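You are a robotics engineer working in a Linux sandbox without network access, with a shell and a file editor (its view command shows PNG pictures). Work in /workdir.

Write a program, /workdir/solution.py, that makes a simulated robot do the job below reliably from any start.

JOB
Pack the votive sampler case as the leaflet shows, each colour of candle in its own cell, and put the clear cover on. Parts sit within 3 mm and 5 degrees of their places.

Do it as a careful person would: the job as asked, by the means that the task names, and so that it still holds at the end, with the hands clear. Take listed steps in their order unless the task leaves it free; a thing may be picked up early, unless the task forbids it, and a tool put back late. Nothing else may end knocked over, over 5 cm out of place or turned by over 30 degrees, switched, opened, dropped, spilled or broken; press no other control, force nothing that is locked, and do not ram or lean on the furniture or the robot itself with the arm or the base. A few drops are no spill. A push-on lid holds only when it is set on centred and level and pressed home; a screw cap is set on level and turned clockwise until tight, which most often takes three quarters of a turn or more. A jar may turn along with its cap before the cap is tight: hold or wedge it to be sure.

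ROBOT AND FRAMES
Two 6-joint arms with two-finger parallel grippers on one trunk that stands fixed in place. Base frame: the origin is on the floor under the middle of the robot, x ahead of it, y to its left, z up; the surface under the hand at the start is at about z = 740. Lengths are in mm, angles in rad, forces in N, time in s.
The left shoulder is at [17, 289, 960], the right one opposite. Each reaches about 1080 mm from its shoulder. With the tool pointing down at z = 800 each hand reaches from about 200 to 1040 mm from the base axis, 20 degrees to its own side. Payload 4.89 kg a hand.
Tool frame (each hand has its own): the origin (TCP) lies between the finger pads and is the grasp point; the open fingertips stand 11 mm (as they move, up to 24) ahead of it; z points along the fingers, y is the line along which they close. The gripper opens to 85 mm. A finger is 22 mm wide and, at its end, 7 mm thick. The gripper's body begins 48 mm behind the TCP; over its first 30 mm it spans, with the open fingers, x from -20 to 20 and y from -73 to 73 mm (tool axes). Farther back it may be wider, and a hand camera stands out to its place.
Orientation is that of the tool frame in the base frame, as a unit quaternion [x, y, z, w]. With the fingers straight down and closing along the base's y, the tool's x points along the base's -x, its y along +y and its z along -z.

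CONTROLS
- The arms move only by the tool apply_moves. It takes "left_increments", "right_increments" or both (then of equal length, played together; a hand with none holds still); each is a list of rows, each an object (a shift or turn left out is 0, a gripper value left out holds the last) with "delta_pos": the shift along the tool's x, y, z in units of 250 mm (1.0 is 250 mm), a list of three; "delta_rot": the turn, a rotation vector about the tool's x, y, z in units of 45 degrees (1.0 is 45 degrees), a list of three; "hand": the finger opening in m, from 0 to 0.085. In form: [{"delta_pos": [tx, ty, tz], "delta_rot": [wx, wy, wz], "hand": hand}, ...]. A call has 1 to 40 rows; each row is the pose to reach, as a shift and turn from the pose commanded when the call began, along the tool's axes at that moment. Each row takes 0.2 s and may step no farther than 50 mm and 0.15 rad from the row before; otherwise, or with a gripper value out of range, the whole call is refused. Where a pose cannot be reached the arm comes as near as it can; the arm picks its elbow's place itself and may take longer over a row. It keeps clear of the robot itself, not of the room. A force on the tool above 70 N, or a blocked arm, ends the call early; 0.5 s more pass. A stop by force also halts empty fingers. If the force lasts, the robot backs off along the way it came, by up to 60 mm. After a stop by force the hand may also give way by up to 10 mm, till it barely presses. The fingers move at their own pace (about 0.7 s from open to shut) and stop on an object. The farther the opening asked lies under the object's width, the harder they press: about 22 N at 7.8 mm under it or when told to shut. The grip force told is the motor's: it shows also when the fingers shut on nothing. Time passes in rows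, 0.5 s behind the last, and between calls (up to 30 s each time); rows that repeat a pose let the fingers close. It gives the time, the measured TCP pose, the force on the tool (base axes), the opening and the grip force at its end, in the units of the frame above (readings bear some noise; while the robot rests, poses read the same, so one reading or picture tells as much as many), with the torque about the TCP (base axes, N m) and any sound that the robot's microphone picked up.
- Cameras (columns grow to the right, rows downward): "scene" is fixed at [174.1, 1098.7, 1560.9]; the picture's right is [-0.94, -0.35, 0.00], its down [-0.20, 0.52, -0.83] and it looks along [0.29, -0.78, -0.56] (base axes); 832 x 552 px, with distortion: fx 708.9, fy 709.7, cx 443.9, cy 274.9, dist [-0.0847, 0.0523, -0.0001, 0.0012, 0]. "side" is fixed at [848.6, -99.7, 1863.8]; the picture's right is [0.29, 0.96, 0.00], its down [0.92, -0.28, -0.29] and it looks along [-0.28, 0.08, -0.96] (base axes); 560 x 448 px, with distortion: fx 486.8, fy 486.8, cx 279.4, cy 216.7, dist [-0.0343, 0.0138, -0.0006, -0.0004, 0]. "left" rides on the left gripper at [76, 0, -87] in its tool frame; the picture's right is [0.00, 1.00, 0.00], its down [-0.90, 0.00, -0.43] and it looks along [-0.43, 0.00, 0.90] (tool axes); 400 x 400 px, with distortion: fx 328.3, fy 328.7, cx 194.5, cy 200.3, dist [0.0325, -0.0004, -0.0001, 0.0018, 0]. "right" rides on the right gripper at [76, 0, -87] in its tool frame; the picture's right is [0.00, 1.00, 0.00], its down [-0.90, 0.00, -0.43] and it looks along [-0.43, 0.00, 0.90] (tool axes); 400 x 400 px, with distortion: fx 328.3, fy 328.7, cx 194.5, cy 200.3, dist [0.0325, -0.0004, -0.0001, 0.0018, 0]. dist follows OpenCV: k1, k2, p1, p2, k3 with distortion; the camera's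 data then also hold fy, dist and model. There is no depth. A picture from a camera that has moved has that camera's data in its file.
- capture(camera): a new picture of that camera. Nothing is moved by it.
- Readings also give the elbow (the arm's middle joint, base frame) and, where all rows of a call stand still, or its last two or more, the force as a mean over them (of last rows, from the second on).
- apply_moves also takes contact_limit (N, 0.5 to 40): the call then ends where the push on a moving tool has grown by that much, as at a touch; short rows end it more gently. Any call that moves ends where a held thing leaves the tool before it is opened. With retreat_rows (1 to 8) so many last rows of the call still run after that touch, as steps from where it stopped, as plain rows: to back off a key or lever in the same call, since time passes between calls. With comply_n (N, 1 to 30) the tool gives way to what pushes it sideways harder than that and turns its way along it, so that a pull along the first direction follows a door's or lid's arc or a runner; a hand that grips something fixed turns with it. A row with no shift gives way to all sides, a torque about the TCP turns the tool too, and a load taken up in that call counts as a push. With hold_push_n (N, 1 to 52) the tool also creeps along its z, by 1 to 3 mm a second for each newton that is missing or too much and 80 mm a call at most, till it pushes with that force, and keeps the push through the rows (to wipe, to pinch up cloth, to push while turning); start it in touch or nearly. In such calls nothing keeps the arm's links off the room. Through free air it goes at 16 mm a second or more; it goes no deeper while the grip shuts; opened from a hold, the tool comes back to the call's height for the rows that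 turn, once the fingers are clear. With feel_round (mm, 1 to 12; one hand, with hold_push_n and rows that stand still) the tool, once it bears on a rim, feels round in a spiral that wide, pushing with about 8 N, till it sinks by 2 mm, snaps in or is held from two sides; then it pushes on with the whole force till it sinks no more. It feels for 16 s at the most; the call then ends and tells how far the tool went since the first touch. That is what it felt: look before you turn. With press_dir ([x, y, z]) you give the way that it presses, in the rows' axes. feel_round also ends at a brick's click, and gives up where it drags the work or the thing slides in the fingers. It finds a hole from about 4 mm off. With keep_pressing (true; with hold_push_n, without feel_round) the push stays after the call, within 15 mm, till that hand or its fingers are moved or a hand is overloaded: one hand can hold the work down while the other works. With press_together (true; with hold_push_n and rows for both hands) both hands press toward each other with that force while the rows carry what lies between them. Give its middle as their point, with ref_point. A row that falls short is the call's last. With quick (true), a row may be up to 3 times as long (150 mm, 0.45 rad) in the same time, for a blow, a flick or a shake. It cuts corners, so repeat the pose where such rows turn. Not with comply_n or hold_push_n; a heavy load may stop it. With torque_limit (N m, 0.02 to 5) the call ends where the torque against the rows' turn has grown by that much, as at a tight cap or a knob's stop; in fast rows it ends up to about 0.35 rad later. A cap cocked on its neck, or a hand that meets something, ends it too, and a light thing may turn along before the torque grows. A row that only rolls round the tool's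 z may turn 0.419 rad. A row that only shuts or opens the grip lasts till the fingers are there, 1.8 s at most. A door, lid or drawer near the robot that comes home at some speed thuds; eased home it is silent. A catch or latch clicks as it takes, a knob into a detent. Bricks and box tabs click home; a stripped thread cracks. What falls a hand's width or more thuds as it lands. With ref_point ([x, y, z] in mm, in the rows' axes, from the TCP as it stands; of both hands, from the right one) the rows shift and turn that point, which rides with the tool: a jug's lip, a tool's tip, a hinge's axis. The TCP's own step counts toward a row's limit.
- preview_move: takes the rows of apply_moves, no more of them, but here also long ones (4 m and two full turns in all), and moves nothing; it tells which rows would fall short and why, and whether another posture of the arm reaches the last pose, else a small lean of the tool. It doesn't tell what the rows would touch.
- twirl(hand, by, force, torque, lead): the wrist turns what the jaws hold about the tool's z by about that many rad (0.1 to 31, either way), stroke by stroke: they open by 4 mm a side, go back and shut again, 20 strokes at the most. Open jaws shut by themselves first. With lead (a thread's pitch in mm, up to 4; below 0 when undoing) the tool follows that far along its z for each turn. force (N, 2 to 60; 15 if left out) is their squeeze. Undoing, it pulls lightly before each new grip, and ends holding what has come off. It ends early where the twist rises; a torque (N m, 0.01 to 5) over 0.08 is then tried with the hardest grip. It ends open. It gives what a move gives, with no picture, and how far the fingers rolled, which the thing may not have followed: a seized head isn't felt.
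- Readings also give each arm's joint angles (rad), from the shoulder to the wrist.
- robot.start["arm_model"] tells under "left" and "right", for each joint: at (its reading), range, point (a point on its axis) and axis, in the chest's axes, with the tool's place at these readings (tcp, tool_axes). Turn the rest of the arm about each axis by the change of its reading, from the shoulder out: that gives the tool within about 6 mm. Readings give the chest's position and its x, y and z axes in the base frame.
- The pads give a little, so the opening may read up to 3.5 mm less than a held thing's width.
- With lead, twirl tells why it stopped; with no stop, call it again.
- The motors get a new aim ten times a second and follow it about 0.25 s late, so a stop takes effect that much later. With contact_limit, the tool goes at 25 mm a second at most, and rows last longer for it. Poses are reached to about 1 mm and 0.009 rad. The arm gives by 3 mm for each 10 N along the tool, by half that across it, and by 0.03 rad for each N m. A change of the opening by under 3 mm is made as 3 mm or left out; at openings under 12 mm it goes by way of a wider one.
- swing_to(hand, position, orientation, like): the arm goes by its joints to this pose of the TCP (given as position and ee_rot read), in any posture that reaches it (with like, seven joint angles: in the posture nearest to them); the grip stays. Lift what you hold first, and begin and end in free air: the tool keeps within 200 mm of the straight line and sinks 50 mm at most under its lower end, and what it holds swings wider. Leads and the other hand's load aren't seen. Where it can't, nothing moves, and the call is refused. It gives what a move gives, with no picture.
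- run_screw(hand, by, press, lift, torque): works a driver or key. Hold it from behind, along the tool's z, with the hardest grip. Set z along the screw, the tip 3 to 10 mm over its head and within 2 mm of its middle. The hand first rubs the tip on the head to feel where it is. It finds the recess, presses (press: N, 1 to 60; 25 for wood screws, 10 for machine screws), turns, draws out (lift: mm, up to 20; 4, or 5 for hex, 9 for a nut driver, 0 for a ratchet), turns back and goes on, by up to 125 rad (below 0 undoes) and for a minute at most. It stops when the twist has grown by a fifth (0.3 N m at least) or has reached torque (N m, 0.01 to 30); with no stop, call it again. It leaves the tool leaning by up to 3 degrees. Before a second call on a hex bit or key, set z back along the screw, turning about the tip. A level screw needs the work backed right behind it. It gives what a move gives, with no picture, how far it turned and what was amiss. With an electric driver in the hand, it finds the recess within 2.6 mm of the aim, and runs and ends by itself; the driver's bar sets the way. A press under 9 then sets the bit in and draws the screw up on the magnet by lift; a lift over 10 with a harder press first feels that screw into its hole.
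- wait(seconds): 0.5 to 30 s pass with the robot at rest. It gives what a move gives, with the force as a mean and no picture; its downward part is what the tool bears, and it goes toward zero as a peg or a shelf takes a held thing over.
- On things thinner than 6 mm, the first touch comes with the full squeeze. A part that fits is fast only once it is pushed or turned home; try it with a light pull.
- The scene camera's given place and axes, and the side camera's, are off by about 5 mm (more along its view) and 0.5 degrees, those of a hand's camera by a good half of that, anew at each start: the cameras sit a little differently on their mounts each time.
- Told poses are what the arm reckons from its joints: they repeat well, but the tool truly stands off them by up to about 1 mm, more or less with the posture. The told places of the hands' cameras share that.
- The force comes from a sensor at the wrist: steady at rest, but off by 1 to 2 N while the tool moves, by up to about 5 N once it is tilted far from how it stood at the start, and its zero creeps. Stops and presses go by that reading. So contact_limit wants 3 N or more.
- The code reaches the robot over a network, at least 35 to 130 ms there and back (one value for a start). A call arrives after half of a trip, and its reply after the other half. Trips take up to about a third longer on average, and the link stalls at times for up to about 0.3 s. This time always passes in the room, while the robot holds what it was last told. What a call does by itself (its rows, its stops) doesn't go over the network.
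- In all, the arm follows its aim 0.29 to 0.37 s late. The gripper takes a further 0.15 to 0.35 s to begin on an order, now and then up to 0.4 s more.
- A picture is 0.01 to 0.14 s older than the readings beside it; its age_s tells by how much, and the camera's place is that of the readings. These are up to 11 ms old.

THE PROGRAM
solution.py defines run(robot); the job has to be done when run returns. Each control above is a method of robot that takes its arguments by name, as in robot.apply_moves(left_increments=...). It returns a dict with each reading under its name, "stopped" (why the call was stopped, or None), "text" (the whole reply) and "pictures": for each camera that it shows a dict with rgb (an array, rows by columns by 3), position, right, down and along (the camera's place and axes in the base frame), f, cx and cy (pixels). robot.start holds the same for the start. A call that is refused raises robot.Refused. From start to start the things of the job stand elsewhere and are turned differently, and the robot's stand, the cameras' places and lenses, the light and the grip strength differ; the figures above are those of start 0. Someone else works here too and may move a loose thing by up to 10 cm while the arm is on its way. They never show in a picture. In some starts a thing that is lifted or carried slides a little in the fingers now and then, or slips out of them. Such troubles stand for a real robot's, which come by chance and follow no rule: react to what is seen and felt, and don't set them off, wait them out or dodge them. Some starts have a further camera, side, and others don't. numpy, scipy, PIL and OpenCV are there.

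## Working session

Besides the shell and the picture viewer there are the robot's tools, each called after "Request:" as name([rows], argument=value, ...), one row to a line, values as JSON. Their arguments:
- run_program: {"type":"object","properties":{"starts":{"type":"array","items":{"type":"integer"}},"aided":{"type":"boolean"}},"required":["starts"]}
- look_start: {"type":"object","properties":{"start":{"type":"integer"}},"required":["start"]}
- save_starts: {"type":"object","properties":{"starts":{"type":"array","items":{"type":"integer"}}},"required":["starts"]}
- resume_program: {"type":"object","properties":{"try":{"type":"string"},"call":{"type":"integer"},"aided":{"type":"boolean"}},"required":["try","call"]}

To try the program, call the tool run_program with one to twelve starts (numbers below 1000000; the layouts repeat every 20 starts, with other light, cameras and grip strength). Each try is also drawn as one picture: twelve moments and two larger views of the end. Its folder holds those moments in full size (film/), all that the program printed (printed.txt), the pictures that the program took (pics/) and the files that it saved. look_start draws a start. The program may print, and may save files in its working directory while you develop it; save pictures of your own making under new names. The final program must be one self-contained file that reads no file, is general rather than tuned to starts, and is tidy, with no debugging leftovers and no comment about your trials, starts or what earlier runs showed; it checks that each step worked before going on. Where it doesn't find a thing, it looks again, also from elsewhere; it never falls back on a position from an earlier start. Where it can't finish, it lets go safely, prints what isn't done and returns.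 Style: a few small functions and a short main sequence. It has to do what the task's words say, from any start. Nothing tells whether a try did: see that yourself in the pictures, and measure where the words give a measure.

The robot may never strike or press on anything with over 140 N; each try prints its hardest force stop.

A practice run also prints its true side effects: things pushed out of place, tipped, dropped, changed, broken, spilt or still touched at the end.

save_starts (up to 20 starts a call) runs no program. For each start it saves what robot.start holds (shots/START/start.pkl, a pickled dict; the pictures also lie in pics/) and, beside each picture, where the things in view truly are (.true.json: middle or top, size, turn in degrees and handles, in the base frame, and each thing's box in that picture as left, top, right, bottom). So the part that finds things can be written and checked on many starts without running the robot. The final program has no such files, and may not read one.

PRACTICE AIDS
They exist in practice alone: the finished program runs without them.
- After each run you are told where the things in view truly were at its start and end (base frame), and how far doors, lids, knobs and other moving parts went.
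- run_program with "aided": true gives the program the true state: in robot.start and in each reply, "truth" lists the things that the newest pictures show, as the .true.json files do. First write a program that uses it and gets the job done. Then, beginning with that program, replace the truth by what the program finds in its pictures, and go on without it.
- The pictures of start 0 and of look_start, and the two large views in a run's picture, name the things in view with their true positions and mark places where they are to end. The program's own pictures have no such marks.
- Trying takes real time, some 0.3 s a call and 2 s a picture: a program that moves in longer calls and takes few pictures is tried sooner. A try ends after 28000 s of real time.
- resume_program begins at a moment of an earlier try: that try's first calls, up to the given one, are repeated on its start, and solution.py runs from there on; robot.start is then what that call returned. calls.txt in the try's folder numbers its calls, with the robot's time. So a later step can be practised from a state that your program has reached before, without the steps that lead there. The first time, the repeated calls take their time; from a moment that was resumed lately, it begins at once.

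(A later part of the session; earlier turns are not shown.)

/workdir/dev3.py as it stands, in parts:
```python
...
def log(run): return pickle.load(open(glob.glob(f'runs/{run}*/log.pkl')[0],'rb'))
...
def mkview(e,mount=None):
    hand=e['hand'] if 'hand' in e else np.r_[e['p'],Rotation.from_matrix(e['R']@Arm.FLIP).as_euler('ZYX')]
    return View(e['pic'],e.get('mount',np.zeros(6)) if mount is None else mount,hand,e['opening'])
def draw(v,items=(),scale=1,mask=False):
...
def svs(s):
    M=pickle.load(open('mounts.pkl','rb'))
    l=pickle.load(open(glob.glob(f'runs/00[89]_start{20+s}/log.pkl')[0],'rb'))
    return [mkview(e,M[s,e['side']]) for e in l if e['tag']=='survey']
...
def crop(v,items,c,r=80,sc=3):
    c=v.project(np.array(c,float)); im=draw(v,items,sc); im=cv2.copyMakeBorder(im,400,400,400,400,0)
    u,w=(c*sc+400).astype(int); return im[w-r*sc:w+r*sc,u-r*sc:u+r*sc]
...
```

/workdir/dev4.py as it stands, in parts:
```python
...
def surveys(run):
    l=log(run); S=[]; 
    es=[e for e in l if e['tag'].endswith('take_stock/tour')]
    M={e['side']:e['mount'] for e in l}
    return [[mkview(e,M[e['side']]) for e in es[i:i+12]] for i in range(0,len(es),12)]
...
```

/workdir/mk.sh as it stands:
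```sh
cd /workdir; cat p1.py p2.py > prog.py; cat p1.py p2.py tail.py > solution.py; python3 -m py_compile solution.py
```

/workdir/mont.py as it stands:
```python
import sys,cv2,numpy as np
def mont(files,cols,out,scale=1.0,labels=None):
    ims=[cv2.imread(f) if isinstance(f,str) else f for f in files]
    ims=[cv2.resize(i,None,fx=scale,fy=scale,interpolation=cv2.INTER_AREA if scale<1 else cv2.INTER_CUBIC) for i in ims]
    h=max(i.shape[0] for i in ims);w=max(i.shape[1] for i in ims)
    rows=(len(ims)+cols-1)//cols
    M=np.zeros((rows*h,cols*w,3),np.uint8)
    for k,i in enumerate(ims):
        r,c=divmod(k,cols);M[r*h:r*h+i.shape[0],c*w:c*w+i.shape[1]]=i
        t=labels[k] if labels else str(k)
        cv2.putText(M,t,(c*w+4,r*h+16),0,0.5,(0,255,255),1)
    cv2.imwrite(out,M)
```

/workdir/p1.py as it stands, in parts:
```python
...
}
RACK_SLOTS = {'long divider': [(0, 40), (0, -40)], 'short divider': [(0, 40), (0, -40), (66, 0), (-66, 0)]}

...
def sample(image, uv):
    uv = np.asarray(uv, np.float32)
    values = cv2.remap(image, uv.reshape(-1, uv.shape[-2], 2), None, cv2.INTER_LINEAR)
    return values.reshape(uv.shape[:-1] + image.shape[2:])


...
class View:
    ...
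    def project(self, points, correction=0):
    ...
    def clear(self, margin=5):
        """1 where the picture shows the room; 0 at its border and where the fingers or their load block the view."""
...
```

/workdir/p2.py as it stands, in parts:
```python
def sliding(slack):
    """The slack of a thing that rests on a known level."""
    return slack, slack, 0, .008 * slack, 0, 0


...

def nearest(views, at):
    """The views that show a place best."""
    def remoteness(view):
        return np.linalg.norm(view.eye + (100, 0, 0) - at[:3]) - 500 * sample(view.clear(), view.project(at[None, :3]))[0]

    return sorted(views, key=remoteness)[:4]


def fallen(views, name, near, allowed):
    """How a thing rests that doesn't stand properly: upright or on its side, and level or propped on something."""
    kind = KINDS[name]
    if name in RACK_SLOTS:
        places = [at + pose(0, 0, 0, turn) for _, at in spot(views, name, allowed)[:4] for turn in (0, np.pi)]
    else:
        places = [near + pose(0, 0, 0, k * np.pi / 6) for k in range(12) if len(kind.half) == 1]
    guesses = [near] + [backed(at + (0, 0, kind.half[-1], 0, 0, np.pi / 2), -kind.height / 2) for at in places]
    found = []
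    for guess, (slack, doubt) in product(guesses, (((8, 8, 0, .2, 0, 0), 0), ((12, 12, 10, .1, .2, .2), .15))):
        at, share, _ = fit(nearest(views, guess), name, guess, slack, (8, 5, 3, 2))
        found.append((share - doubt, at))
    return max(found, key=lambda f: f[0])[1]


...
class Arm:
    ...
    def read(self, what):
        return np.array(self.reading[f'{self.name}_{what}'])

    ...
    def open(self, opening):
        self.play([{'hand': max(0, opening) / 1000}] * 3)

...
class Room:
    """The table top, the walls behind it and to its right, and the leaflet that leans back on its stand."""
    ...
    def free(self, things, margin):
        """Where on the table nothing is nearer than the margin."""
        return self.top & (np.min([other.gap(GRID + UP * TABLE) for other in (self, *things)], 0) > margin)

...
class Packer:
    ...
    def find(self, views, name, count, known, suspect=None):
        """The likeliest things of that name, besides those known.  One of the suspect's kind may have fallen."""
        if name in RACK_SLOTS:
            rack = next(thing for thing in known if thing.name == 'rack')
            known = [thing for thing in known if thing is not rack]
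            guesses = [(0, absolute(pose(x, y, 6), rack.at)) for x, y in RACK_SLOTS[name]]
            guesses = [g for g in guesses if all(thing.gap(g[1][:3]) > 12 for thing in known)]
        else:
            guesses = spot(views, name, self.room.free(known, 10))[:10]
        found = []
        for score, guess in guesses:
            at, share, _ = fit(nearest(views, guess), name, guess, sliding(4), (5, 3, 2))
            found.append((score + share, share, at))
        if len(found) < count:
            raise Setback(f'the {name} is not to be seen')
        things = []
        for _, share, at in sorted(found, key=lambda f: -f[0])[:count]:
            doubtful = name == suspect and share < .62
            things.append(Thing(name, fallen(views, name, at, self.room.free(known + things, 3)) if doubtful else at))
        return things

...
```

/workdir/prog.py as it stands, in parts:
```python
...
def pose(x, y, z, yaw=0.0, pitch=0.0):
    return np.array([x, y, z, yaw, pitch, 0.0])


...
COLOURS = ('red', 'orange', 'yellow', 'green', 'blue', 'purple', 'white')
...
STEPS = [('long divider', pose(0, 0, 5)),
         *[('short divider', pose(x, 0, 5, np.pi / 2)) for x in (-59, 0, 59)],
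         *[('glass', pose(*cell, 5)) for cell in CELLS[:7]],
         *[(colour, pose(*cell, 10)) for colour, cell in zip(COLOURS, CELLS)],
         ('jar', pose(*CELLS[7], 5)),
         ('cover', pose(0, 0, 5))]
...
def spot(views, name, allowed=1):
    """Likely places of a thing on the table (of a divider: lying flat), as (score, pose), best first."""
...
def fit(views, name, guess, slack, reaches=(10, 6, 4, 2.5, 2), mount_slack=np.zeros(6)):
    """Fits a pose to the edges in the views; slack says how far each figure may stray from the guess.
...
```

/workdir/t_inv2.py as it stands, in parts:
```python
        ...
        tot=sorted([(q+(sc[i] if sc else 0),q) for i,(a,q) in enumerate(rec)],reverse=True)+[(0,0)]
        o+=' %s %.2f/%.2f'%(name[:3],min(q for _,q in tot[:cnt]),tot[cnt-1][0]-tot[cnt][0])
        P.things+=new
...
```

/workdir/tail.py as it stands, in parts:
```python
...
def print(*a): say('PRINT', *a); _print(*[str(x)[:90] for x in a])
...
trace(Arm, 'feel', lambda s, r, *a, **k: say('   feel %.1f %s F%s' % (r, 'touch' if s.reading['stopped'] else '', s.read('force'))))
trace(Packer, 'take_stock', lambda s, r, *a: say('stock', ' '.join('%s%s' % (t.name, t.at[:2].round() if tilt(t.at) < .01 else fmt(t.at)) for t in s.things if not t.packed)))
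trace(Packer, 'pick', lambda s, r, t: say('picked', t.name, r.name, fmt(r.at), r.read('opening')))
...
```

View /workdir/v/a.png

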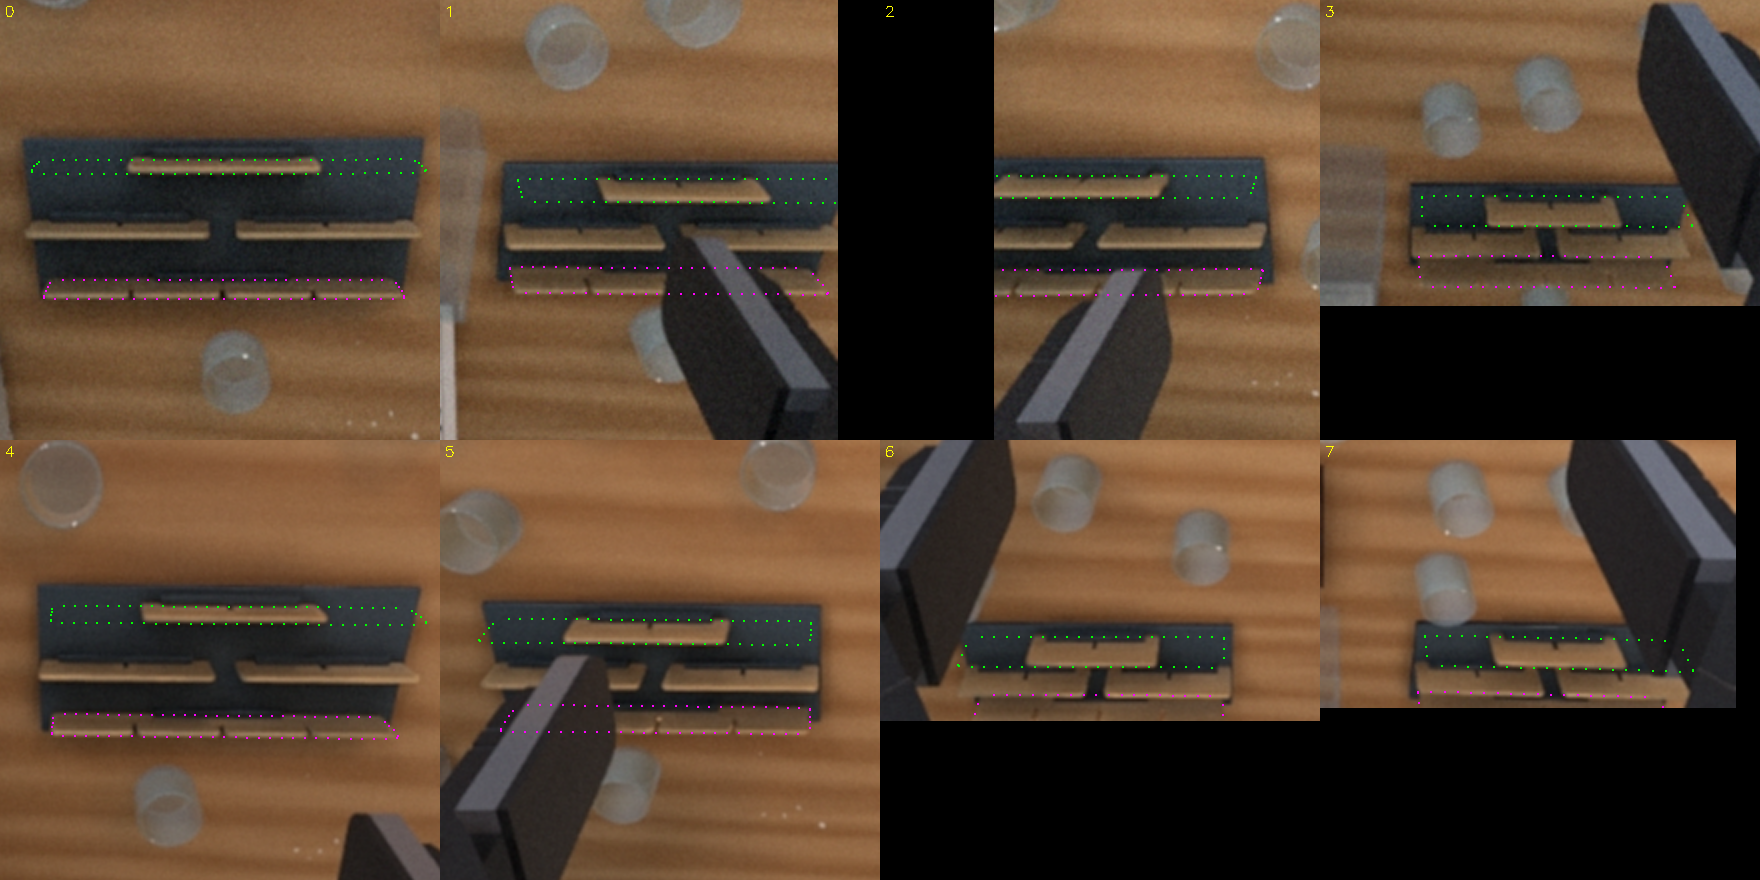

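```bash
cd /workdir && cat > t_inv3.py <<'EOF'
from dev3 import *
import time,sys
for s in map(int,sys.argv[1:]):
    vs=svs(s); P=Packer(Fake); P.room=Room(vs); names=[n for n,_ in STEPS]; o=''
    for name in ('case','rack', 'cover', *COLOURS, 'glass', 'jar'):
        if name in ('white','jar','cover','glass'):
          sp=spot(vs,name,P.room.free(P.things,10))[:10]; cnt=names.count(name)
          for rs in ((5,3,2),(8,5,3,2)):
            tot=[]
            for sc,g in sp:
                at,q,_=fit(nearest(vs,g),name,g,sliding(4),rs)
                r=fit(nearest(vs,g),'glass',g,sliding(4),rs)[1] if name=='white' else 0
                tot.append((sc+q-r,q))
            tot=sorted(tot,reverse=True)+[(0,0)]
            o+=' %s %.2f/%.2f'%(name[:3],min(q for _,q in tot[:cnt]),tot[cnt-1][0]-tot[cnt][0])
        P.things+=P.find(vs,name,['case','rack',*names].count(name),P.things)
    print(s,o.replace('0.','.'),flush=True)
EOF
OMP_NUM_THREADS=1 python3 t_inv3.py 0 1 2 3 4 5 6 7 8 9 > /tmp/a.txt & OMP_NUM_THREADS=1 python3 t_inv3.py 10 11 12 13 14 15 16 17 18 19 > /tmp/b.txt; wait; cat /tmp/a.txt /tmp/b.txt
```

```text
0  cov .87/.47 cov .87/.45 whi .90/.70 whi .90/.74 gla .64/.67 gla .64/.66 jar .89/.58 jar .88/.67
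1  cov .82/.62 cov .82/.62 whi .91/.77 whi .91/.76 gla .70/.80 gla .70/.86 jar .45/.25 jar .76/.46
2  cov .76/.59 cov .76/.27 whi .89/.79 whi .89/.53 gla .75/.90 gla .78/.77 jar .78/.55 jar .79/.59
3  cov .83/.59 cov .81/.51 whi .89/.68 whi .89/.67 gla .75/.92 gla .74/.93 jar .77/.62 jar .77/.61
4  cov .88/.61 cov .84/.56 whi .85/.67 whi .85/.83 gla .67/.82 gla .67/.71 jar .50/.38 jar .82/.65
5  cov .84/.59 cov .83/.61 whi .93/.76 whi .93/.80 gla .73/.90 gla .73/.92 jar .73/.48 jar .73/.50
6  cov .91/.69 cov .91/.63 whi .88/.59 whi .88/.61 gla .73/.81 gla .74/.82 jar .69/.65 jar .69/.56
7  cov .89/.52 cov .89/.56 whi .92/.57 whi .92/.65 gla .66/.62 gla .64/.61 jar .85/.50 jar .85/.55
8  cov .78/.61 cov .78/.61 whi .81/.72 whi .81/.61 gla .63/1.02 gla .63/1.16 jar .80/.72 jar .79/.68
9  cov .91/.68 cov .91/.64 whi .84/.42 whi .84/.41 gla .71/.73 gla .70/.79 jar .77/.41 jar .79/.44
10  cov .89/.55 cov .89/.53 whi .87/.60 whi .87/.69 gla .69/.68 gla .69/.67 jar .81/.39 jar .83/.44
11  cov .84/.85 cov .85/.81 whi .93/.84 whi .93/.87 gla .73/1.10 gla .73/1.15 jar .65/.50 jar .62/.46
12  cov .70/.30 cov .70/.32 whi .94/.73 whi .94/.67 gla .66/1.14 gla .67/1.13 jar .48/.16 jar .83/.51
13  cov .81/.75 cov .77/.71 whi .93/1.04 whi .93/1.03 gla .71/1.20 gla .71/1.23 jar .83/.79 jar .82/.70
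14  cov .89/.69 cov .89/.69 whi .90/.53 whi .90/.53 gla .66/.81 gla .66/.79 jar .76/.64 jar .76/.62
15  cov .83/.45 cov .83/.51 whi .96/.88 whi .96/.94 gla .70/1.07 gla .70/1.09 jar .89/.64 jar .89/.63
16  cov .88/.62 cov .88/.57 whi .85/.32 whi .85/.43 gla .73/.84 gla .73/.85 jar .86/.68 jar .86/.67
17  cov .70/.43 cov .70/.53 whi .75/.42 whi .79/.42 gla .75/.80 gla .74/.82 jar .71/.37 jar .71/.40
18  cov .93/.70 cov .93/.72 whi .89/.41 whi .89/.32 gla .63/.76 gla .65/.78 jar .73/.26 jar .76/.30
19  cov .85/.48 cov .85/.52 whi .90/.76 whi .90/.72 gla .71/.72 gla .72/.77 jar .82/.58 jar .82/.60
```

```bash
cd /workdir && python3 - <<'EOF'
s=open('p2.py').read()
a=s.index('def nearest(views, at):'); b=s.index('def fallen(')
s=s[:a]+'''def sight(views, name, guess, slack=sliding(4)):
    """A fit to those of many views that show the place best, as (pose, share of the outline on edges)."""
    def remoteness(view):
        return np.linalg.norm(view.eye + (100, 0, 0) - guess[:3]) - 500 * sample(view.clear(), view.project(guess[None, :3]))[0]

    return fit(sorted(views, key=remoteness)[:4], name, guess, slack, (8, 5, 3, 2))[:2]


'''+s[b:]
s=s.replace("at, share, _ = fit(nearest(views, guess), name, guess, slack, (8, 5, 3, 2))","at, share = sight(views, name, guess, slack)")
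s=s.replace('''            at, share, _ = fit(nearest(views, guess), name, guess, sliding(4), (5, 3, 2))
            found.append((score + share, share, at))
''','''            at, share = sight(views, name, guess)
            rival = sight(views, LOOKALIKES[name], guess)[1] if name in LOOKALIKES else 0
            found.append((score + share - rival, share, at))
''')
open('p2.py','w').write(s)
s=open('p1.py').read()
s=s.replace("RACK_SLOTS = {","LOOKALIKES = {'white': 'glass', 'long divider': 'short divider'}\nRACK_SLOTS = {",1)
open('p1.py','w').write(s)
EOF
cat > mkdrop.sh <<'EOF'
cd /workdir; sh mk.sh; cat drop.py >> solution.py; echo "DROP=$1; KEEP=$2" >> solution.py; python3 -m py_compile solution.py
EOF
sh mkdrop.sh "['long divider','short divider','glass','red','jar']" "['long divider','short divider','glass','red','jar']"; grep -n "range(10)" p2.py
```

```text
526:    for attempt in range(10):
```

Request:
run_program(starts=[40,41], aided=true)

```text
start 40: the program ran to its end; ended at 106 s after 65 calls; force stops 0; side effects: none; picture: runs/018_start40/film.png
truly, at the start (base frame, mm): sampler case middle [609.0, -27.0, 757.0], turned -90.0 degrees; long divider middle [828.0, 263.0, 760.0], turned -89.0 degrees; short divider middle [787.0, 329.0, 760.0], turned -89.0 degrees; short divider middle [789.0, 197.0, 760.0], turned -89.0 degrees; short divider middle [748.0, 262.0, 760.0], turned -89.0 degrees; votive glass middle [400.0, -43.0, 760.0], turned 168.0 degrees; votive candle middle [617.0, -440.0, 767.0], turned 19.0 degrees; votive glass middle [592.0, 465.0, 760.0], turned 132.0 degrees; votive candle middle [562.0, -333.0, 767.0], turned 179.0 degrees; votive glass middle [481.0, 119.0, 760.0], turned 47.0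 degrees; votive candle middle [503.0, -258.0, 767.0], turned -66.0 degrees; votive glass middle [645.0, 296.0, 760.0], turned -180.0 degrees; votive candle middle [465.0, 3.0, 767.0], turned 169.0 degrees; votive glass middle [492.0, 345.0, 760.0], turned 78.0 degrees; votive candle middle [790.0, -323.0, 767.0], turned -145.0 degrees; votive glass middle [967.0, 237.0, 760.0], turned 30.0 degrees
truly, at the end (base frame, mm): sampler case middle [609.0, -27.0, 757.0], turned -90.0 degrees; long divider middle [828.0, 263.0, 760.0], turned -89.0 degrees; short divider middle [787.0, 329.0, 760.0], turned -89.0 degrees; short divider middle [789.0, 197.0, 760.0], turned -89.0 degrees; short divider middle [748.0, 262.0, 760.0], turned -89.0 degrees; votive glass middle [400.0, -43.0, 760.0], turned 168.0 degrees; votive candle middle [617.0, -440.0, 767.0], turned 19.0 degrees; votive glass middle [592.0, 465.0, 760.0], turned 132.0 degrees; votive candle middle [562.0, -333.0, 767.0], turned 179.0 degrees; votive glass middle [481.0, 119.0, 760.0], turned 47.0 degrees; votive candle middle [503.0, -258.0, 767.0], turned -66.0 degrees; votive glass middle [645.0, 296.0, 760.0], turned -180.0 degrees; votive candle middle [465.0, 3.0, 767.0], turned 169.0 degrees; votive glass middle [492.0, 345.0, 760.0], turned 78.0 degrees; votive candle middle [790.0, -323.0, 767.0], turned -145.0 degrees; votive glass middle [967.0, 237.0, 760.0], turned 30.0 degrees
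Traceback (most recent call last):
  File "solution.py", line 929, in run
    try: _run(robot)
         ~~~~^^^^^^^
  File "solution.py", line 855, in run
    packer.take_stock(suspect=attempt and steps[0][0])
    ~~~~~~~~~~~~~~~~~^^^^^^^^^^^^^^^^^^^^^^^^^^^^^^^^^
  File "solution.py", line 882, in g
    if show: show(self, r, *a, **k)
             ~~~~^^^^^^^^^^^^^^^^^^
TypeError: <lambda>() got an unexpected keyword argument 'suspect'

start 41: the program ran to its end; ended at 95 s after 63 calls; force stops 0; side effects: none; picture: runs/018_start41/film.png
truly, at the start (base frame, mm): sampler case middle [468.0, 1.0, 757.0], turned -8.0 degrees; long divider middle [809.0, 320.0, 760.0], turned -90.0 degrees; short divider middle [769.0, 386.0, 760.0], turned -90.0 degrees; short divider middle [769.0, 254.0, 760.0], turned -90.0 degrees; short divider middle [729.0, 320.0, 760.0], turned -90.0 degrees; votive glass middle [639.0, 423.0, 760.0], turned -155.0 degrees; votive candle middle [643.0, -228.0, 767.0], turned -120.0 degrees; votive glass middle [655.0, 160.0, 760.0], turned 61.0 degrees; votive candle middle [509.0, -142.0, 767.0], turned -143.0 degrees; votive glass middle [628.0, 253.0, 760.0], turned 180.0 degrees; votive candle middle [572.0, -190.0, 767.0], turned 86.0 degrees; votive glass middle [395.0, 350.0, 760.0], turned 149.0 degrees; votive candle middle [692.0, -373.0, 767.0], turned 164.0 degrees; votive glass middle [881.0, 226.0, 760.0], turned 45.0 degrees; votive candle middle [355.0, -163.0, 767.0], turned 161.0 degrees; votive glass middle [550.0, 258.0, 760.0], turned 130.0 degrees
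truly, at the end (base frame, mm): sampler case middle [468.0, 1.0, 757.0], turned -8.0 degrees; long divider middle [809.0, 320.0, 760.0], turned -90.0 degrees; short divider middle [769.0, 386.0, 760.0], turned -90.0 degrees; short divider middle [769.0, 254.0, 760.0], turned -90.0 degrees; short divider middle [729.0, 320.0, 760.0], turned -90.0 degrees; votive glass middle [639.0, 423.0, 760.0], turned -155.0 degrees; votive candle middle [643.0, -228.0, 767.0], turned -120.0 degrees; votive glass middle [655.0, 160.0, 760.0], turned 61.0 degrees; votive candle middle [509.0, -142.0, 767.0], turned -143.0 degrees; votive glass middle [628.0, 253.0, 760.0], turned 180.0 degrees; votive candle middle [572.0, -190.0, 767.0], turned 86.0 degrees; votive glass middle [395.0, 350.0, 760.0], turned 149.0 degrees; votive candle middle [692.0, -373.0, 767.0], turned 164.0 degrees; votive glass middle [881.0, 226.0, 760.0], turned 45.0 degrees; votive candle middle [355.0, -163.0, 767.0], turned 161.0 degrees; votive glass middle [550.0, 258.0, 760.0], turned 130.0 degrees
Traceback (most recent call last):
  File "solution.py", line 929, in run
    try: _run(robot)
         ~~~~^^^^^^^
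  File "solution.py", line 855, in run
    packer.take_stock(suspect=attempt and steps[0][0])
    ~~~~~~~~~~~~~~~~~^^^^^^^^^^^^^^^^^^^^^^^^^^^^^^^^^
  File "solution.py", line 882, in g
    if show: show(self, r, *a, **k)
             ~~~~^^^^^^^^^^^^^^^^^^
TypeError: <lambda>() got an unexpected keyword argument 'suspect'
```

```bash
cd /workdir && sed -i "s/trace(Packer, 'take_stock', lambda s, r, \*a:/trace(Packer, 'take_stock', lambda s, r, *a, **k:/" tail.py && sh mkdrop.sh "['long divider','short divider','glass','red','jar']" "['long divider','short divider','glass','red','jar']"; grep -n "take_stock" tail.py
```

```text
55:trace(Packer, 'take_stock', lambda s, r, *a, **k: say('stock', ' '.join('%s%s' % (t.name, t.at[:2].round() if tilt(t.at) < .01 else fmt(t.at)) for t in s.things if not t.packed)))
```

Request:
run_program(starts=[40], aided=true)

```text
start 40: the program ran to its end; ended at 1979 s after 1105 calls; force stops 0; side effects: none; picture: runs/019_start40/film.png
truly, at the start (base frame, mm): sampler case middle [609.0, -27.0, 757.0], turned -90.0 degrees; long divider middle [828.0, 263.0, 760.0], turned -89.0 degrees; short divider middle [787.0, 329.0, 760.0], turned -89.0 degrees; short divider middle [789.0, 197.0, 760.0], turned -89.0 degrees; short divider middle [748.0, 262.0, 760.0], turned -89.0 degrees; votive glass middle [400.0, -43.0, 760.0], turned 168.0 degrees; votive candle middle [617.0, -440.0, 767.0], turned 19.0 degrees; votive glass middle [592.0, 465.0, 760.0], turned 132.0 degrees; votive candle middle [562.0, -333.0, 767.0], turned 179.0 degrees; votive glass middle [481.0, 119.0, 760.0], turned 47.0 degrees; votive candle middle [503.0, -258.0, 767.0], turned -66.0 degrees; votive glass middle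 [645.0, 296.0, 760.0], turned -180.0 degrees; votive candle middle [465.0, 3.0, 767.0], turned 169.0 degrees; votive glass middle [492.0, 345.0, 760.0], turned 78.0 degrees; votive candle middle [790.0, -323.0, 767.0], turned -145.0 degrees; votive glass middle [967.0, 237.0, 760.0], turned 30.0 degrees
truly, at the end (base frame, mm): sampler case middle [607.0, -25.0, 757.0], turned -90.0 degrees; long divider middle [607.0, -25.0, 759.0], turned 90.0 degrees; short divider middle [787.0, 329.0, 760.0], turned -89.0 degrees; short divider middle [765.0, 194.0, 752.0], turned -91.0 degrees; short divider middle [747.0, 262.0, 760.0], turned -89.0 degrees; votive glass middle [400.0, -43.0, 760.0], turned 168.0 degrees; votive candle middle [617.0, -440.0, 767.0], turned 19.0 degrees; votive glass middle [592.0, 465.0, 760.0], turned 132.0 degrees; votive candle middle [562.0, -333.0, 767.0], turned 179.0 degrees; votive glass middle [481.0, 119.0, 760.0], turned 47.0 degrees; votive candle middle [503.0, -258.0, 767.0], turned -66.0 degrees; votive glass middle [645.0, 296.0, 760.0], turned -180.0 degrees; votive candle middle [465.0, 3.0, 767.0], turned 169.0 degrees; votive glass middle [492.0, 345.0, 760.0], turned 78.0 degrees; votive candle middle [790.0, -323.0, 767.0], turned -145.0 degrees; votive glass middle [967.0, 237.0, 760.0], turned 30.0 degrees
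Setback: practice drop of the long divider
Setback: there is no way to grip the long divider
Setback: there is no way to grip the long divider
Setback: the fingers missed the long divider
Setback: the fingers missed the long divider
Setback: the fingers missed the long divider
Setback: the fingers missed the long divider
Setback: practice drop of the short divider
Setback: the short divider does not go into its seat
Setback: the short divider does not go into its seat
Not packed: short divider, short divider, short divider, glass, glass, glass, glass, glass, glass, gla
```

```bash
cd /workdir && sed 's/stock case.*\(long divider.*\)/stock .. \1/' runs/019_start40/trace.txt | cut -c1-220 | head -130
```

```text
 106 c65  stock .. long divider[828. 264.] short divider[789. 197.] short divider[787. 329.] short divider[748. 262.]
 122 c69     #20 long divider (827.6 263.8 746.0 | -89.1 0.0 0.0) q1.00 d[-0.1 -0.4  0.  -0.1  0. ] err [-0.8 -0.4  0. ] tilt 0
 124 c72     #21 long divider (827.6 263.5 746.0 | -89.1 0.0 0.0) q1.00 d[ 0.2 -0.1  0.  -0.   0. ] err [-0.5 -0.4  0. ] tilt 0
 128 c74     feel 0.1  F[ 0.1 -0.5  0.7]
 133 c76  picked long divider left (827.1 300.9 857.8 | -89.1 -0.2 -0.2) 2.9
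 139 c80  PRINT Setback: practice drop of the long divider
 196 c119    fallen? long divider (827.4 256.5 746.0 | 89.9 0.0 0.0) -> (872.4 261.3 741.5 | -90.3 0.0 90.0)
 196 c119 stock .. long divider(872.4 261.3 741.5 | -90.3 0.0 90.0) short divider[789. 197.] short divider[787. 329.] short divider[748. 262.]
 219 c123    feel 1.6 touch F[ 0.  -0.3  1.4]
 221 c124 dragged long divider
 221 c124 PRINT Setback: there is no way to grip the long divider
 279 c163    fallen? long divider (827.5 255.7 746.0 | 93.2 0.0 0.0) -> (883.5 262.2 742.0 | -90.4 -0.0 83.8)
 279 c163 stock .. long divider(883.5 262.2 742.0 | -90.4 -0.0 83.8) short divider[789. 197.] short divider[748. 262.] short divider[787. 329.]
 303 c168    feel -0.4 touch F[-0.8 -0.7  0.9]
 305 c169 dragged long divider
 305 c169 PRINT Setback: there is no way to grip the long divider
 364 c209    fallen? long divider (826.6 264.8 746.0 | 91.5 0.0 0.0) -> (901.2 260.8 741.6 | -90.4 -0.3 83.0)
 364 c209 stock .. long divider(901.2 260.8 741.6 | -90.4 -0.3 83.0) short divider[789. 197.] short divider[787. 329.] short divider[748. 262.]
 386 c215    #58 long divider (901.3 261.6 741.6 | -90.3 -0.3 83.0) q0.95 d[-0.8  0.  -0.2  0.2  0. ] err [-1.6  0.4  2.3] tilt 90
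 388 c217    #59 long divider (901.4 261.9 741.6 | -90.3 -0.3 83.0) q0.89 d[-0.4  0.  -0.1 -0.   0. ] err [-2.   0.5  2.3] tilt 90
 391 c219    feel -0.5 touch F[-0.1 -0.3  1.3]
 393 c220 PRINT Setback: the fingers missed the long divider
 451 c259    fallen? long divider (826.4 257.7 746.0 | 90.9 0.0 0.0) -> (897.2 260.1 741.7 | -92.1 -0.1 82.6)
 451 c259 stock .. long divider(897.2 260.1 741.7 | -92.1 -0.1 82.6) short divider[789. 197.] short divider[787. 329.] short divider[748. 262.]
 472 c265    #72 long divider (897.7 261.1 741.7 | -92.0 -0.1 82.6) q0.94 d[-1.   0.1 -0.5  0.   0. ] err [-0.5 -0.2  2.5] tilt 90
 474 c267    #73 long divider (898.0 260.9 741.7 | -92.0 -0.1 82.6) q0.90 d[ 0.1  0.  -0.3 -0.   0. ] err [-0.4  0.1  2.5] tilt 90
 477 c269    feel -0.3  F[-0.3 -0.5  4.7]
 479 c270 PRINT Setback: the fingers missed the long divider
 542 c312    fallen? long divider (826.6 257.3 746.0 | 90.9 0.0 0.0) -> (895.8 260.2 741.0 | -93.1 -0.2 82.5)
 542 c312 stock .. long divider(895.8 260.2 741.0 | -93.1 -0.2 82.5) short divider[787. 329.] short divider[789. 197.] short divider[748. 262.]
 563 c318    #86 long divider (895.7 260.5 741.0 | -92.9 -0.2 82.5) q0.95 d[-0.2 -0.   0.1  0.2  0. ] err [-0.2 -0.2  1.8] tilt 90
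 565 c320    #87 long divider (895.8 260.7 741.0 | -92.9 -0.2 82.5) q0.91 d[-0.3  0.  -0.1 -0.   0. ] err [-0.5 -0.1  1.8] tilt 90
 568 c322    feel 0.3 touch F[-1.1 -0.7  2.1]
 570 c323 PRINT Setback: the fingers missed the long divider
 627 c361    fallen? long divider (826.6 264.5 746.0 | 90.8 0.0 0.0) -> (893.3 260.2 740.8 | -94.3 -0.2 82.7)
 627 c361 stock .. long divider(893.3 260.2 740.8 | -94.3 -0.2 82.7) short divider[787. 329.] short divider[789. 197.] short divider[748. 262.]
 648 c367    #100 long divider (893.3 260.7 740.8 | -94.1 -0.2 82.7) q0.94 d[-0.5 -0.   0.1  0.1  0. ] err [-0.8  0.3  1.5] tilt 90
 652 c370    #101 long divider (893.1 260.7 740.8 | -94.1 -0.2 82.7) q0.90 d[ 0.  -0.   0.1  0.   0. ] err [-0.7  0.2  1.5] tilt 90
 656 c373    feel 0.5 touch F[-1.   0.2  2.1]
 658 c374 PRINT Setback: the fingers missed the long divider
 719 c415    fallen? long divider (826.2 259.4 746.0 | 93.0 0.0 0.0) -> (890.7 260.2 741.5 | -95.6 0.0 90.0)
 719 c415 stock .. long divider(890.7 260.2 741.5 | -95.6 0.0 90.0) short divider[789. 197.] short divider[787. 329.] short divider[748. 262.]
 740 c421    #114 long divider (890.5 260.2 741.5 | -95.6 0.0 90.0) q0.93 d[ 0.  -0.   0.2  0.   0. ] err [ 0.6 -0.5  0.5] tilt 90
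 743 c424    #115 long divider (890.5 260.5 741.5 | -95.6 0.0 90.0) q0.92 d[-0.3 -0.   0.  -0.   0. ] err [ 0.9 -0.5  0.5] tilt 90
 748 c427    feel -0.2 touch F[-0.9  0.4  1.2]
 753 c430 picked long divider left (872.3 213.8 839.2 | 84.4 0.0 0.2) 28.1
 773 c436    feel 0.5  F[-1.4 -1.1  0.6]
 779 c439 handed over right (484.4 -42.1 946.2 | 34.0 -0.1 45.5) 2.9
 791 c443    #116 long divider (609.1 -31.5 908.3 | 89.8 0.3 -0.1) q0.86 d[-0.1  0.3 -0.   0.   0. ] err [-0.4 -0.1  0.3] tilt 179
 791 c443    #116 case (608.9 -26.8 740.0 | -90.1 0.0 0.0) q0.87 d[-0.4  0.1  0.  -0.1  0. ] err [0.2 0.1 0. ] tilt 0
 796 c445    feel -0.2 touch F[0.4 0.2 1.7]
 803 c449    feel 0.7  F[-0.2  0.6  0.8]
 803 c450    #117 long divider (608.6 -27.0 789.7 | 89.8 -0.1 0.0) q1.00 d[ 0.1  0.2 -0.   0.   0. ] err [-0.   0.4 -0.3] tilt 180
 803 c450    #117 case (608.9 -27.2 740.0 | -90.2 0.0 0.0) q0.77 d[ 0.4 -0.   0.  -0.   0. ] err [-0.2  0.1  0. ] tilt 0
 842 c471    ease -0.6
 843 c472    feel 0.0 touch F[0.2 0.6 0.5]
 856 c479    feel -0.4  F[-2.3 -1.1 10.4]
 865 c484    feel -0.3 touch F[0.2 0.7 1.9]
 867 c485 seated long divider True [-0.4  0.2]
 880 c491    #118 short divider (788.6 197.2 746.0 | -89.2 0.0 0.0) q0.97 d[-0.1 -0.6  0.   0.2  0. ] err [-0.2 -0.4  0. ] tilt 0
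 882 c493    #119 short divider (788.5 197.0 746.0 | -89.1 0.0 0.0) q0.99 d[ 0.2 -0.   0.   0.   0. ] err [ 0.  -0.5  0. ] tilt 0
 886 c495    feel 0.1  F[-0.2  0.3  0.6]
 889 c497 picked short divider left (789.2 174.9 858.2 | -89.0 0.0 0.0) 2.9
 894 c500 PRINT Setback: practice drop of the short divider
 950 c537    fallen? short divider (826.5 259.5 746.0 | 91.2 0.0 0.0) -> (348.6 501.3 741.5 | -90.4 0.0 90.0)
 950 c537 stock case[609. -27.] rack[788. 261.] cover[762. -34.] red[ 617. -440.] orange[ 562. -333.] yellow[ 503. -258.] green[465.   3.] blue[ 790. -323.] purple[ 458. -326.] white[ 709. -363.] glass[399. -43.] glass[6
 971 c543    #132 short divider (747.7 262.2 746.0 | 90.7 0.0 0.0) q1.00 d[-0.6  0.1  0.   0.2  0. ] err [ 0.2 -0.7  0. ] tilt 0
 974 c546    #133 short divider (747.5 262.4 746.0 | 90.7 0.0 0.0) q0.98 d[0.2 0.2 0.  0.  0. ] err [ 0.4 -0.5  0. ] tilt 0
 980 c549    feel -0.1  F[-0.1  0.6  0.5]
 984 c551 picked short divider left (747.5 284.6 858.1 | 90.5 0.0 -0.2) 2.9
 989 c554    #134 short divider (546.8 -26.9 908.1 | -0.3 -0.3 0.2) q0.95 d[-0.4  0.1  0.   0.   0. ] err [-0.3  0.1  0.1] tilt 0
 989 c554    #134 case (609.0 -26.8 740.0 | -90.2 0.0 0.0) q0.84 d[-0.3  0.2  0.  -0.1  0. ] err [0.  0.2 0. ] tilt 0
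 994 c556    feel 0.3 touch F[0.4 0.1 2.1]
1003 c561    feel -0.0  F[0.1 0.5 0.5]
1003 c562    #135 short divider (609.2 31.6 789.0 | -0.2 0.1 -0.3) q1.00 d[ 0.3 -0.3 -0.   0.   0. ] err [ 0.2 -0.3  0. ] tilt 0
1003 c562    #135 case (608.9 -26.4 740.0 | -90.1 0.0 0.0) q0.78 d[-0.3 -0.1  0.   0.1  0. ] err [-0.1  0.6  0. ] tilt 0
1073 c600    ease 3.8
1074 c601    feel 13.8 touch F[-0.6  0.3  2.7]
1078 c604    #136 short divider (547.1 -26.8 907.9 | 0.1 -0.2 -0.5) q0.98 d[0.1 0.1 0.  0.  0. ] err [ 0.   0.3 -0.1] tilt 0
1078 c604    #136 case (609.8 -26.6 740.0 | -90.2 0.0 0.0) q0.82 d[ 0.1  0.9  0.  -0.1  0. ] err [-0.2  0.4  0. ] tilt 0
1085 c607    feel -0.3 touch F[ 1.  -0.1  2. ]
1092 c611    feel 0.1  F[-0.1  0.2  1.1]
1092 c612    #137 short divider (609.9 32.7 789.1 | -0.3 -0.1 0.2) q0.98 d[-0.3 -0.2  0.   0.   0. ] err [-0.1 -0.4  0.1] tilt 0
1092 c612    #137 case (609.7 -26.3 740.0 | -90.2 0.0 0.0) q0.77 d[-0.3 -0.1  0.   0.1  0. ] err [-0.3  0.7  0. ] tilt 0
1162 c650    ease 4.1
1164 c651    feel 13.8 touch F[ 0.4 -0.2  1.4]
1169 c655    #138 short divider (547.6 -26.4 907.4 | -0.3 0.1 0.1) q0.94 d[ 0.4 -0.1  0.   0.   0. ] err [ 0.6 -0.4 -0.6] tilt 1
1169 c655    #138 case (608.8 -25.5 740.0 | -90.1 0.0 0.0) q0.83 d[-0.8 -0.9  0.   0.   0. ] err [ 0.8 -0.5  0. ] tilt 0
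1176 c658    feel 0.0 touch F[-0.4  0.1  2.5]
1183 c662    feel -0.6  F[-0.3  0.6  0.4]
1183 c663    #139 short divider (609.0 33.6 788.5 | -0.2 0.2 -0.3) q0.95 d[-0.2  0.1 -0.   0.   0. ] err [ 0.  -0.3 -0.5] tilt 1
1183 c663    #139 case (608.9 -25.3 740.0 | -90.2 0.0 0.0) q0.77 d[-0.2  0.   0.  -0.   0. ] err [-0.1 -0.3  0. ] tilt 0
1253 c701    ease 3.9
1254 c702    feel 13.8 touch F[0.3 0.4 1.8]
1259 c706    #140 short divider (547.0 -25.2 908.0 | -0.3 -0.2 -0.3) q0.95 d[ 0.3 -0.1 -0.   0.   0. ] err [-0.  -0.1  0. ] tilt 0
1259 c706    #140 case (609.1 -25.3 740.0 | -90.1 0.0 0.0) q0.81 d[0.1 0.2 0.  0.1 0. ] err [ 0.1 -0.3  0. ] tilt 0
1265 c708    feel -0.1 touch F[0.1 0.  2.4]
1272 c712    feel 0.1  F[0.5 0.3 0.3]
1272 c713    #141 short divider (609.2 33.8 789.0 | 0.1 -0.2 -0.1) q0.96 d[-0.1  0.3  0.   0.   0. ] err [ 0.2 -0.1  0. ] tilt 0
1272 c713    #141 case (609.0 -25.0 740.0 | -90.0 0.0 0.0) q0.76 d[-0.3 -0.1  0.   0.   0. ] err [-0. -0.  0.] tilt 0
1342 c751    ease 3.8
1343 c752    feel 13.8 touch F[-0.2  0.8  2. ]
1348 c756    #142 short divider (546.6 -26.1 907.9 | 0.1 0.2 -0.2) q0.96 d[-0.2 -0.2 -0.   0.   0. ] err [-0.3 -0.  -0.1] tilt 0
1348 c756    #142 case (609.4 -25.8 740.0 | -90.1 0.0 0.0) q0.83 d[ 0.8  0.5  0.  -0.   0. ] err [0.4 0.2 0. ] tilt 0
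1354 c758    feel -0.0 touch F[0.3 0.1 2.2]
1361 c762    feel -0.3  F[0.1 1.  0.5]
1361 c763    #143 short divider (610.0 33.3 788.8 | 0.2 0.3 0.3) q0.96 d[ 0.2 -0.3  0.   0.   0. ] err [ 0.1 -0.8 -0.2] tilt 1
1361 c763    #143 case (609.3 -25.8 740.0 | -90.0 0.0 0.0) q0.87 d[-0.1 -0.1  0.   0.1  0. ] err [0.3 0.2 0. ] tilt 0
1431 c801    ease 3.8
1432 c802    feel 13.7 touch F[-0.1  0.5  1.6]
1434 c803 PRINT Setback: the short divider does not go into its seat
1488 c841    fallen? short divider (826.4 255.3 746.0 | 90.6 0.0 0.0) -> (828.0 245.5 743.0 | 86.0 8.7 -26.9)
1488 c841 stock case[609. -26.] short divider[748. 262.] rack[788. 261.] cover[762. -34.] red[ 617. -440.] orange[ 562. -333.] yellow[ 503. -258.] green[465.   3.] blue[ 790. -323.] purple[ 457. -326.] white[ 709. -362.]
1507 c845    #156 short divider (546.4 -26.0 907.6 | -0.1 -0.1 -0.1) q0.95 d[0.  0.4 0.  0.  0. ] err [ 0.3 -0.  -0.4] tilt 0
1507 c845    #156 case (609.2 -25.5 740.0 | -90.1 0.0 0.0) q0.76 d[-0.3  0.4  0.  -0.   0. ] err [ 0.2 -0.5  0. ] tilt 0
1512 c847    feel -0.1 touch F[0.4 0.7 1.6]
1520 c851    feel 0.5  F[0.2 0.4 0.9]
1520 c852    #157 short divider (609.1 33.2 789.4 | 0.2 -0.2 -0.3) q0.98 d[-0.1  0.2  0.   0.   0. ] err [ 0.   0.3 -0.6] tilt 0
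1520 c852    #157 case (609.6 -25.0 740.0 | -90.1 0.0 0.0) q0.71 d[-0.5  0.4  0.  -0.1  0. ] err [ 0.6 -0.   0. ] tilt 0
1589 c890    ease 3.7
1590 c891    feel 13.6 touch F[0.5 0.3 1.9]
1596 c895    #158 short divider (547.4 -24.7 908.3 | -0.3 -0.0 -0.3) q1.00 d[ 0.  -0.1 -0.   0.   0. ] err [0.4 0.4 0.3] tilt 1
1596 c895    #158 case (607.1 -24.4 740.0 | -89.9 0.0 0.0) q0.79 d[-0.6 -2.5  0.   0.2  0. ] err [ 0.1 -0.4  0. ] tilt 0
1603 c898    feel 0.0 touch F[0.  0.2 2.6]
1612 c903    feel -0.2  F[0.1 0.5 1. ]
1612 c904    #159 short divider (607.1 34.2 788.9 | 0.2 0.3 -0.2) q1.00 d[-0.   0.1  0.   0.   0. ] err [ 0.2  0.2 -0.1] tilt 1
1612 c904    #159 case (606.9 -24.2 740.0 | -89.8 0.0 0.0) q0.79 d[-0.2 -0.1  0.   0.1  0. ] err [-0.1 -0.2  0. ] tilt 0
1681 c942    ease 3.9
1682 c943    feel 13.5 touch F[0.3 0.9 2. ]
1686 c946    #160 short divider (545.0 -25.0 908.9 | 0.2 0.2 -0.3) q0.96 d[ 0.6 -0.1  0.   0.   0. ] err [ 0.1  0.  -0.1] tilt 1
```

```bash
cd /workdir && for d in runs/01[23]_start*; do echo "== $d"; cat $d/trace.txt $d/printed.txt 2>/dev/null | grep -B1 -E "left the|leaves|slipped|thud|Setback" | cut -c1-260 | head -7; done 2>/dev/null | head -90
```

```text
== runs/012_start41
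== runs/012_start44
== runs/012_start46
 404 c252    #52 glass (609.5 370.8 740.0 | 15.0 0.0 0.0) q0.20 d[0.  0.8 0.  0.  0. ]
Setback: the glass is not where it was
== runs/012_start47
 511 c320    feel -0.2  F[-0.1 -0.3  0.1]
 514 c322 !! STOP ['pack', 'pick'] stopped in row 5 (left hand): the held thing left the tool; the commanded pose is now the measured one [] (501.9 484.5 867.5 | 29.9 -0.3 -0.3) 36.0
Setback: the left arm stopped: stopped in row 5 (left hand): the held thing left the tool; the commanded pose is now the measured one
--
 578 c366    #78 glass (442.3 485.7 740.0 | 30.0 0.0 0.0) q0.44 d[-2.3 -0.6  0.   0.   0. ] err [-5.8 -2.8 -3. ] tilt 90
Setback: the glass is not where it was
--
== runs/013_start42
 359 c222    feel 32.7 touch F[-0.9  0.3  0.8]
 362 c224 PRINT Setback: the short divider does not go in
--
1024 c644 END cpu 25
Setback: the short divider does not go in
== runs/013_start43
 170 c106    feel 0.0  F[ 0.3 -0.2  0. ]
 173 c108 !! STOP ['pack', 'pick'] stopped in row 5 (left hand): the held thing left the tool; the commanded pose is now the measured one [] (841.3 248.8 858.0 | -78.9 0.1 -0.2) 0.0
 173 c108 PRINT Setback: the left arm stopped: stopped in row 5 (left hand): the held thing left the tool; the commanded pose is now the measured one
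--
 499 c323    #68 glass (383.4 252.7 740.0 | 0.0 0.0 0.0) q0.10 d[2.8 1.5 0.  0.  0. ]
 499 c323 PRINT Setback: the glass is not where it was
--
== runs/013_start45
 537 c326    feel 0.1  F[ 0.1  0.1 -0.2]
 540 c328 !! STOP ['pack', 'pick'] stopped in row 5 (left hand): the held thing left the tool; the commanded pose is now the measured one [] (478.8 341.9 866.9 | 14.8 -0.2 -0.0) 34.6
 540 c328 PRINT Setback: the left arm stopped: stopped in row 5 (left hand): the held thing left the tool; the commanded pose is now the measured one
--
1056 c655 END cpu 25
Setback: the left arm stopped: stopped in row 5 (left hand): the held thing left the tool; the comm
== runs/013_start48
== runs/013_start49
 210 c125 picked short divider left (829.9 191.6 858.6 | -91.5 -0.1 -0.4) 2.9
 212 c126 !! STOP ['pack', 'insert'] stopped in row 4 (left hand): the held thing left the tool; the commanded pose is now the measured one [] (788.8 173.9 937.0 | -88.9 -0.2 -0.1) 0.0
 212 c126 PRINT Setback: the left arm stopped: stopped in row 4 (left hand): the held thing left the tool; the commanded pose is now the measured one
--
 417 c254 picked glass left (526.6 226.9 867.0 | 0.3 -0.1 0.3) 44.8
 419 c255 !! STOP ['pack', 'insert'] stopped in row 4 (left hand): the held thing left the tool; the commanded pose is now the measured one ['heard: thud'] (538.2 170.1 938.8 | -11.5 0.3 0.2) 36.0
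 419 c255 PRINT Setback: the left arm stopped: stopped in row 4 (left hand): the held thing left the tool; the commanded pose is now the measured one
== runs/013_start50
 232 c144    feel -0.4  F[0.4 0.3 0.4]
 235 c146 !! STOP ['pack', 'pick'] stopped in row 4 (left hand): the held thing left the tool; the commanded pose is now the measured one [] (778.2 291.4 857.4 | 90.2 0.0 -0.2) 0.0
 235 c146 PRINT Setback: the left arm stopped: stopped in row 4 (left hand): the held thing left the tool; the commanded pose is now the measured one
--
 973 c614 picked cover right (781.3 -4.7 913.7 | 85.9 -0.0 -0.2) 13.7
 975 c615 !! STOP ['pack', 'insert'] stopped in row 8 (right hand): the held thing left the tool; the commanded pose is now the measured one [] (655.1 4.2 940.0 | 41.0 0.3 0.2) 4.3
 975 c615 PRINT Setback: the right arm stopped: stopped in row 8 (right hand): the held thing left the tool; the commanded pose is now the measured one
== runs/013_start51
 402 c261    #39 short divider (523.9 -103.3 745.0 | 93.5 0.0 0.0) q0.80 d[-4.1 -0.1  0.  -0.1  0. ] err [ -1.3   0.2 -15. ] tilt 14
 402 c261 PRINT Setback: the short divider has moved
--
 606 c395    feel 0.8  F[-0.2  0.5  0.2]
 610 c397 !! STOP ['pack', 'pick'] stopped in row 5 (left hand): the held thing left the tool; the commanded pose is now the measured one [] (682.9 238.3 858.5 | 83.5 0.1 0.1) 0.0
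 610 c397 PRINT Setback: the left arm stopped: stopped in row 5 (left hand): the held thing left the tool; the commanded pose is now the measured one
--
== runs/013_start52
== runs/013_start53
== runs/013_start54
== runs/013_start55
== runs/013_start56
 639 c400 seated short divider False [-0.1 -0.2]
 639 c400 PRINT Setback: the short divider does not sit right
--
1012 c649 seated short divider False [-0.1  0.3]
1012 c649 PRINT Setback: the short divider does not sit right
--
1375 c891 seated short divider False [ 0.2 -0.1]
```

```bash
cd /workdir && cat > t_x.py <<'EOF'
from dev4 import *
S=surveys('019_start40'); print(len(S))
def sortv(vs,g): return sorted(vs,key=lambda view: np.linalg.norm(view.eye + (100, 0, 0) - g[:3]) - 500 * sample(view.clear(), view.project(g[None, :3]))[0])[:4]
g=pose(780,240,746)
ims=[crop(v,[],g[:3],110,2) for v in sortv(S[-1],g)]
g=pose(872,261,741)
ims+=[crop(v,[],g[:3],110,2) for v in sortv(S[1],g)]
l=log('019_start40')
ims+=[cv2.resize(draw(mkview(l[n]),[(f['name'],f['at']) for f in l[n]['fits']]),(440,440)) for n in (58,59,132,133)]
mont(ims,4,'v/a.png')
EOF
python3 t_x.py
```

```text
10
```

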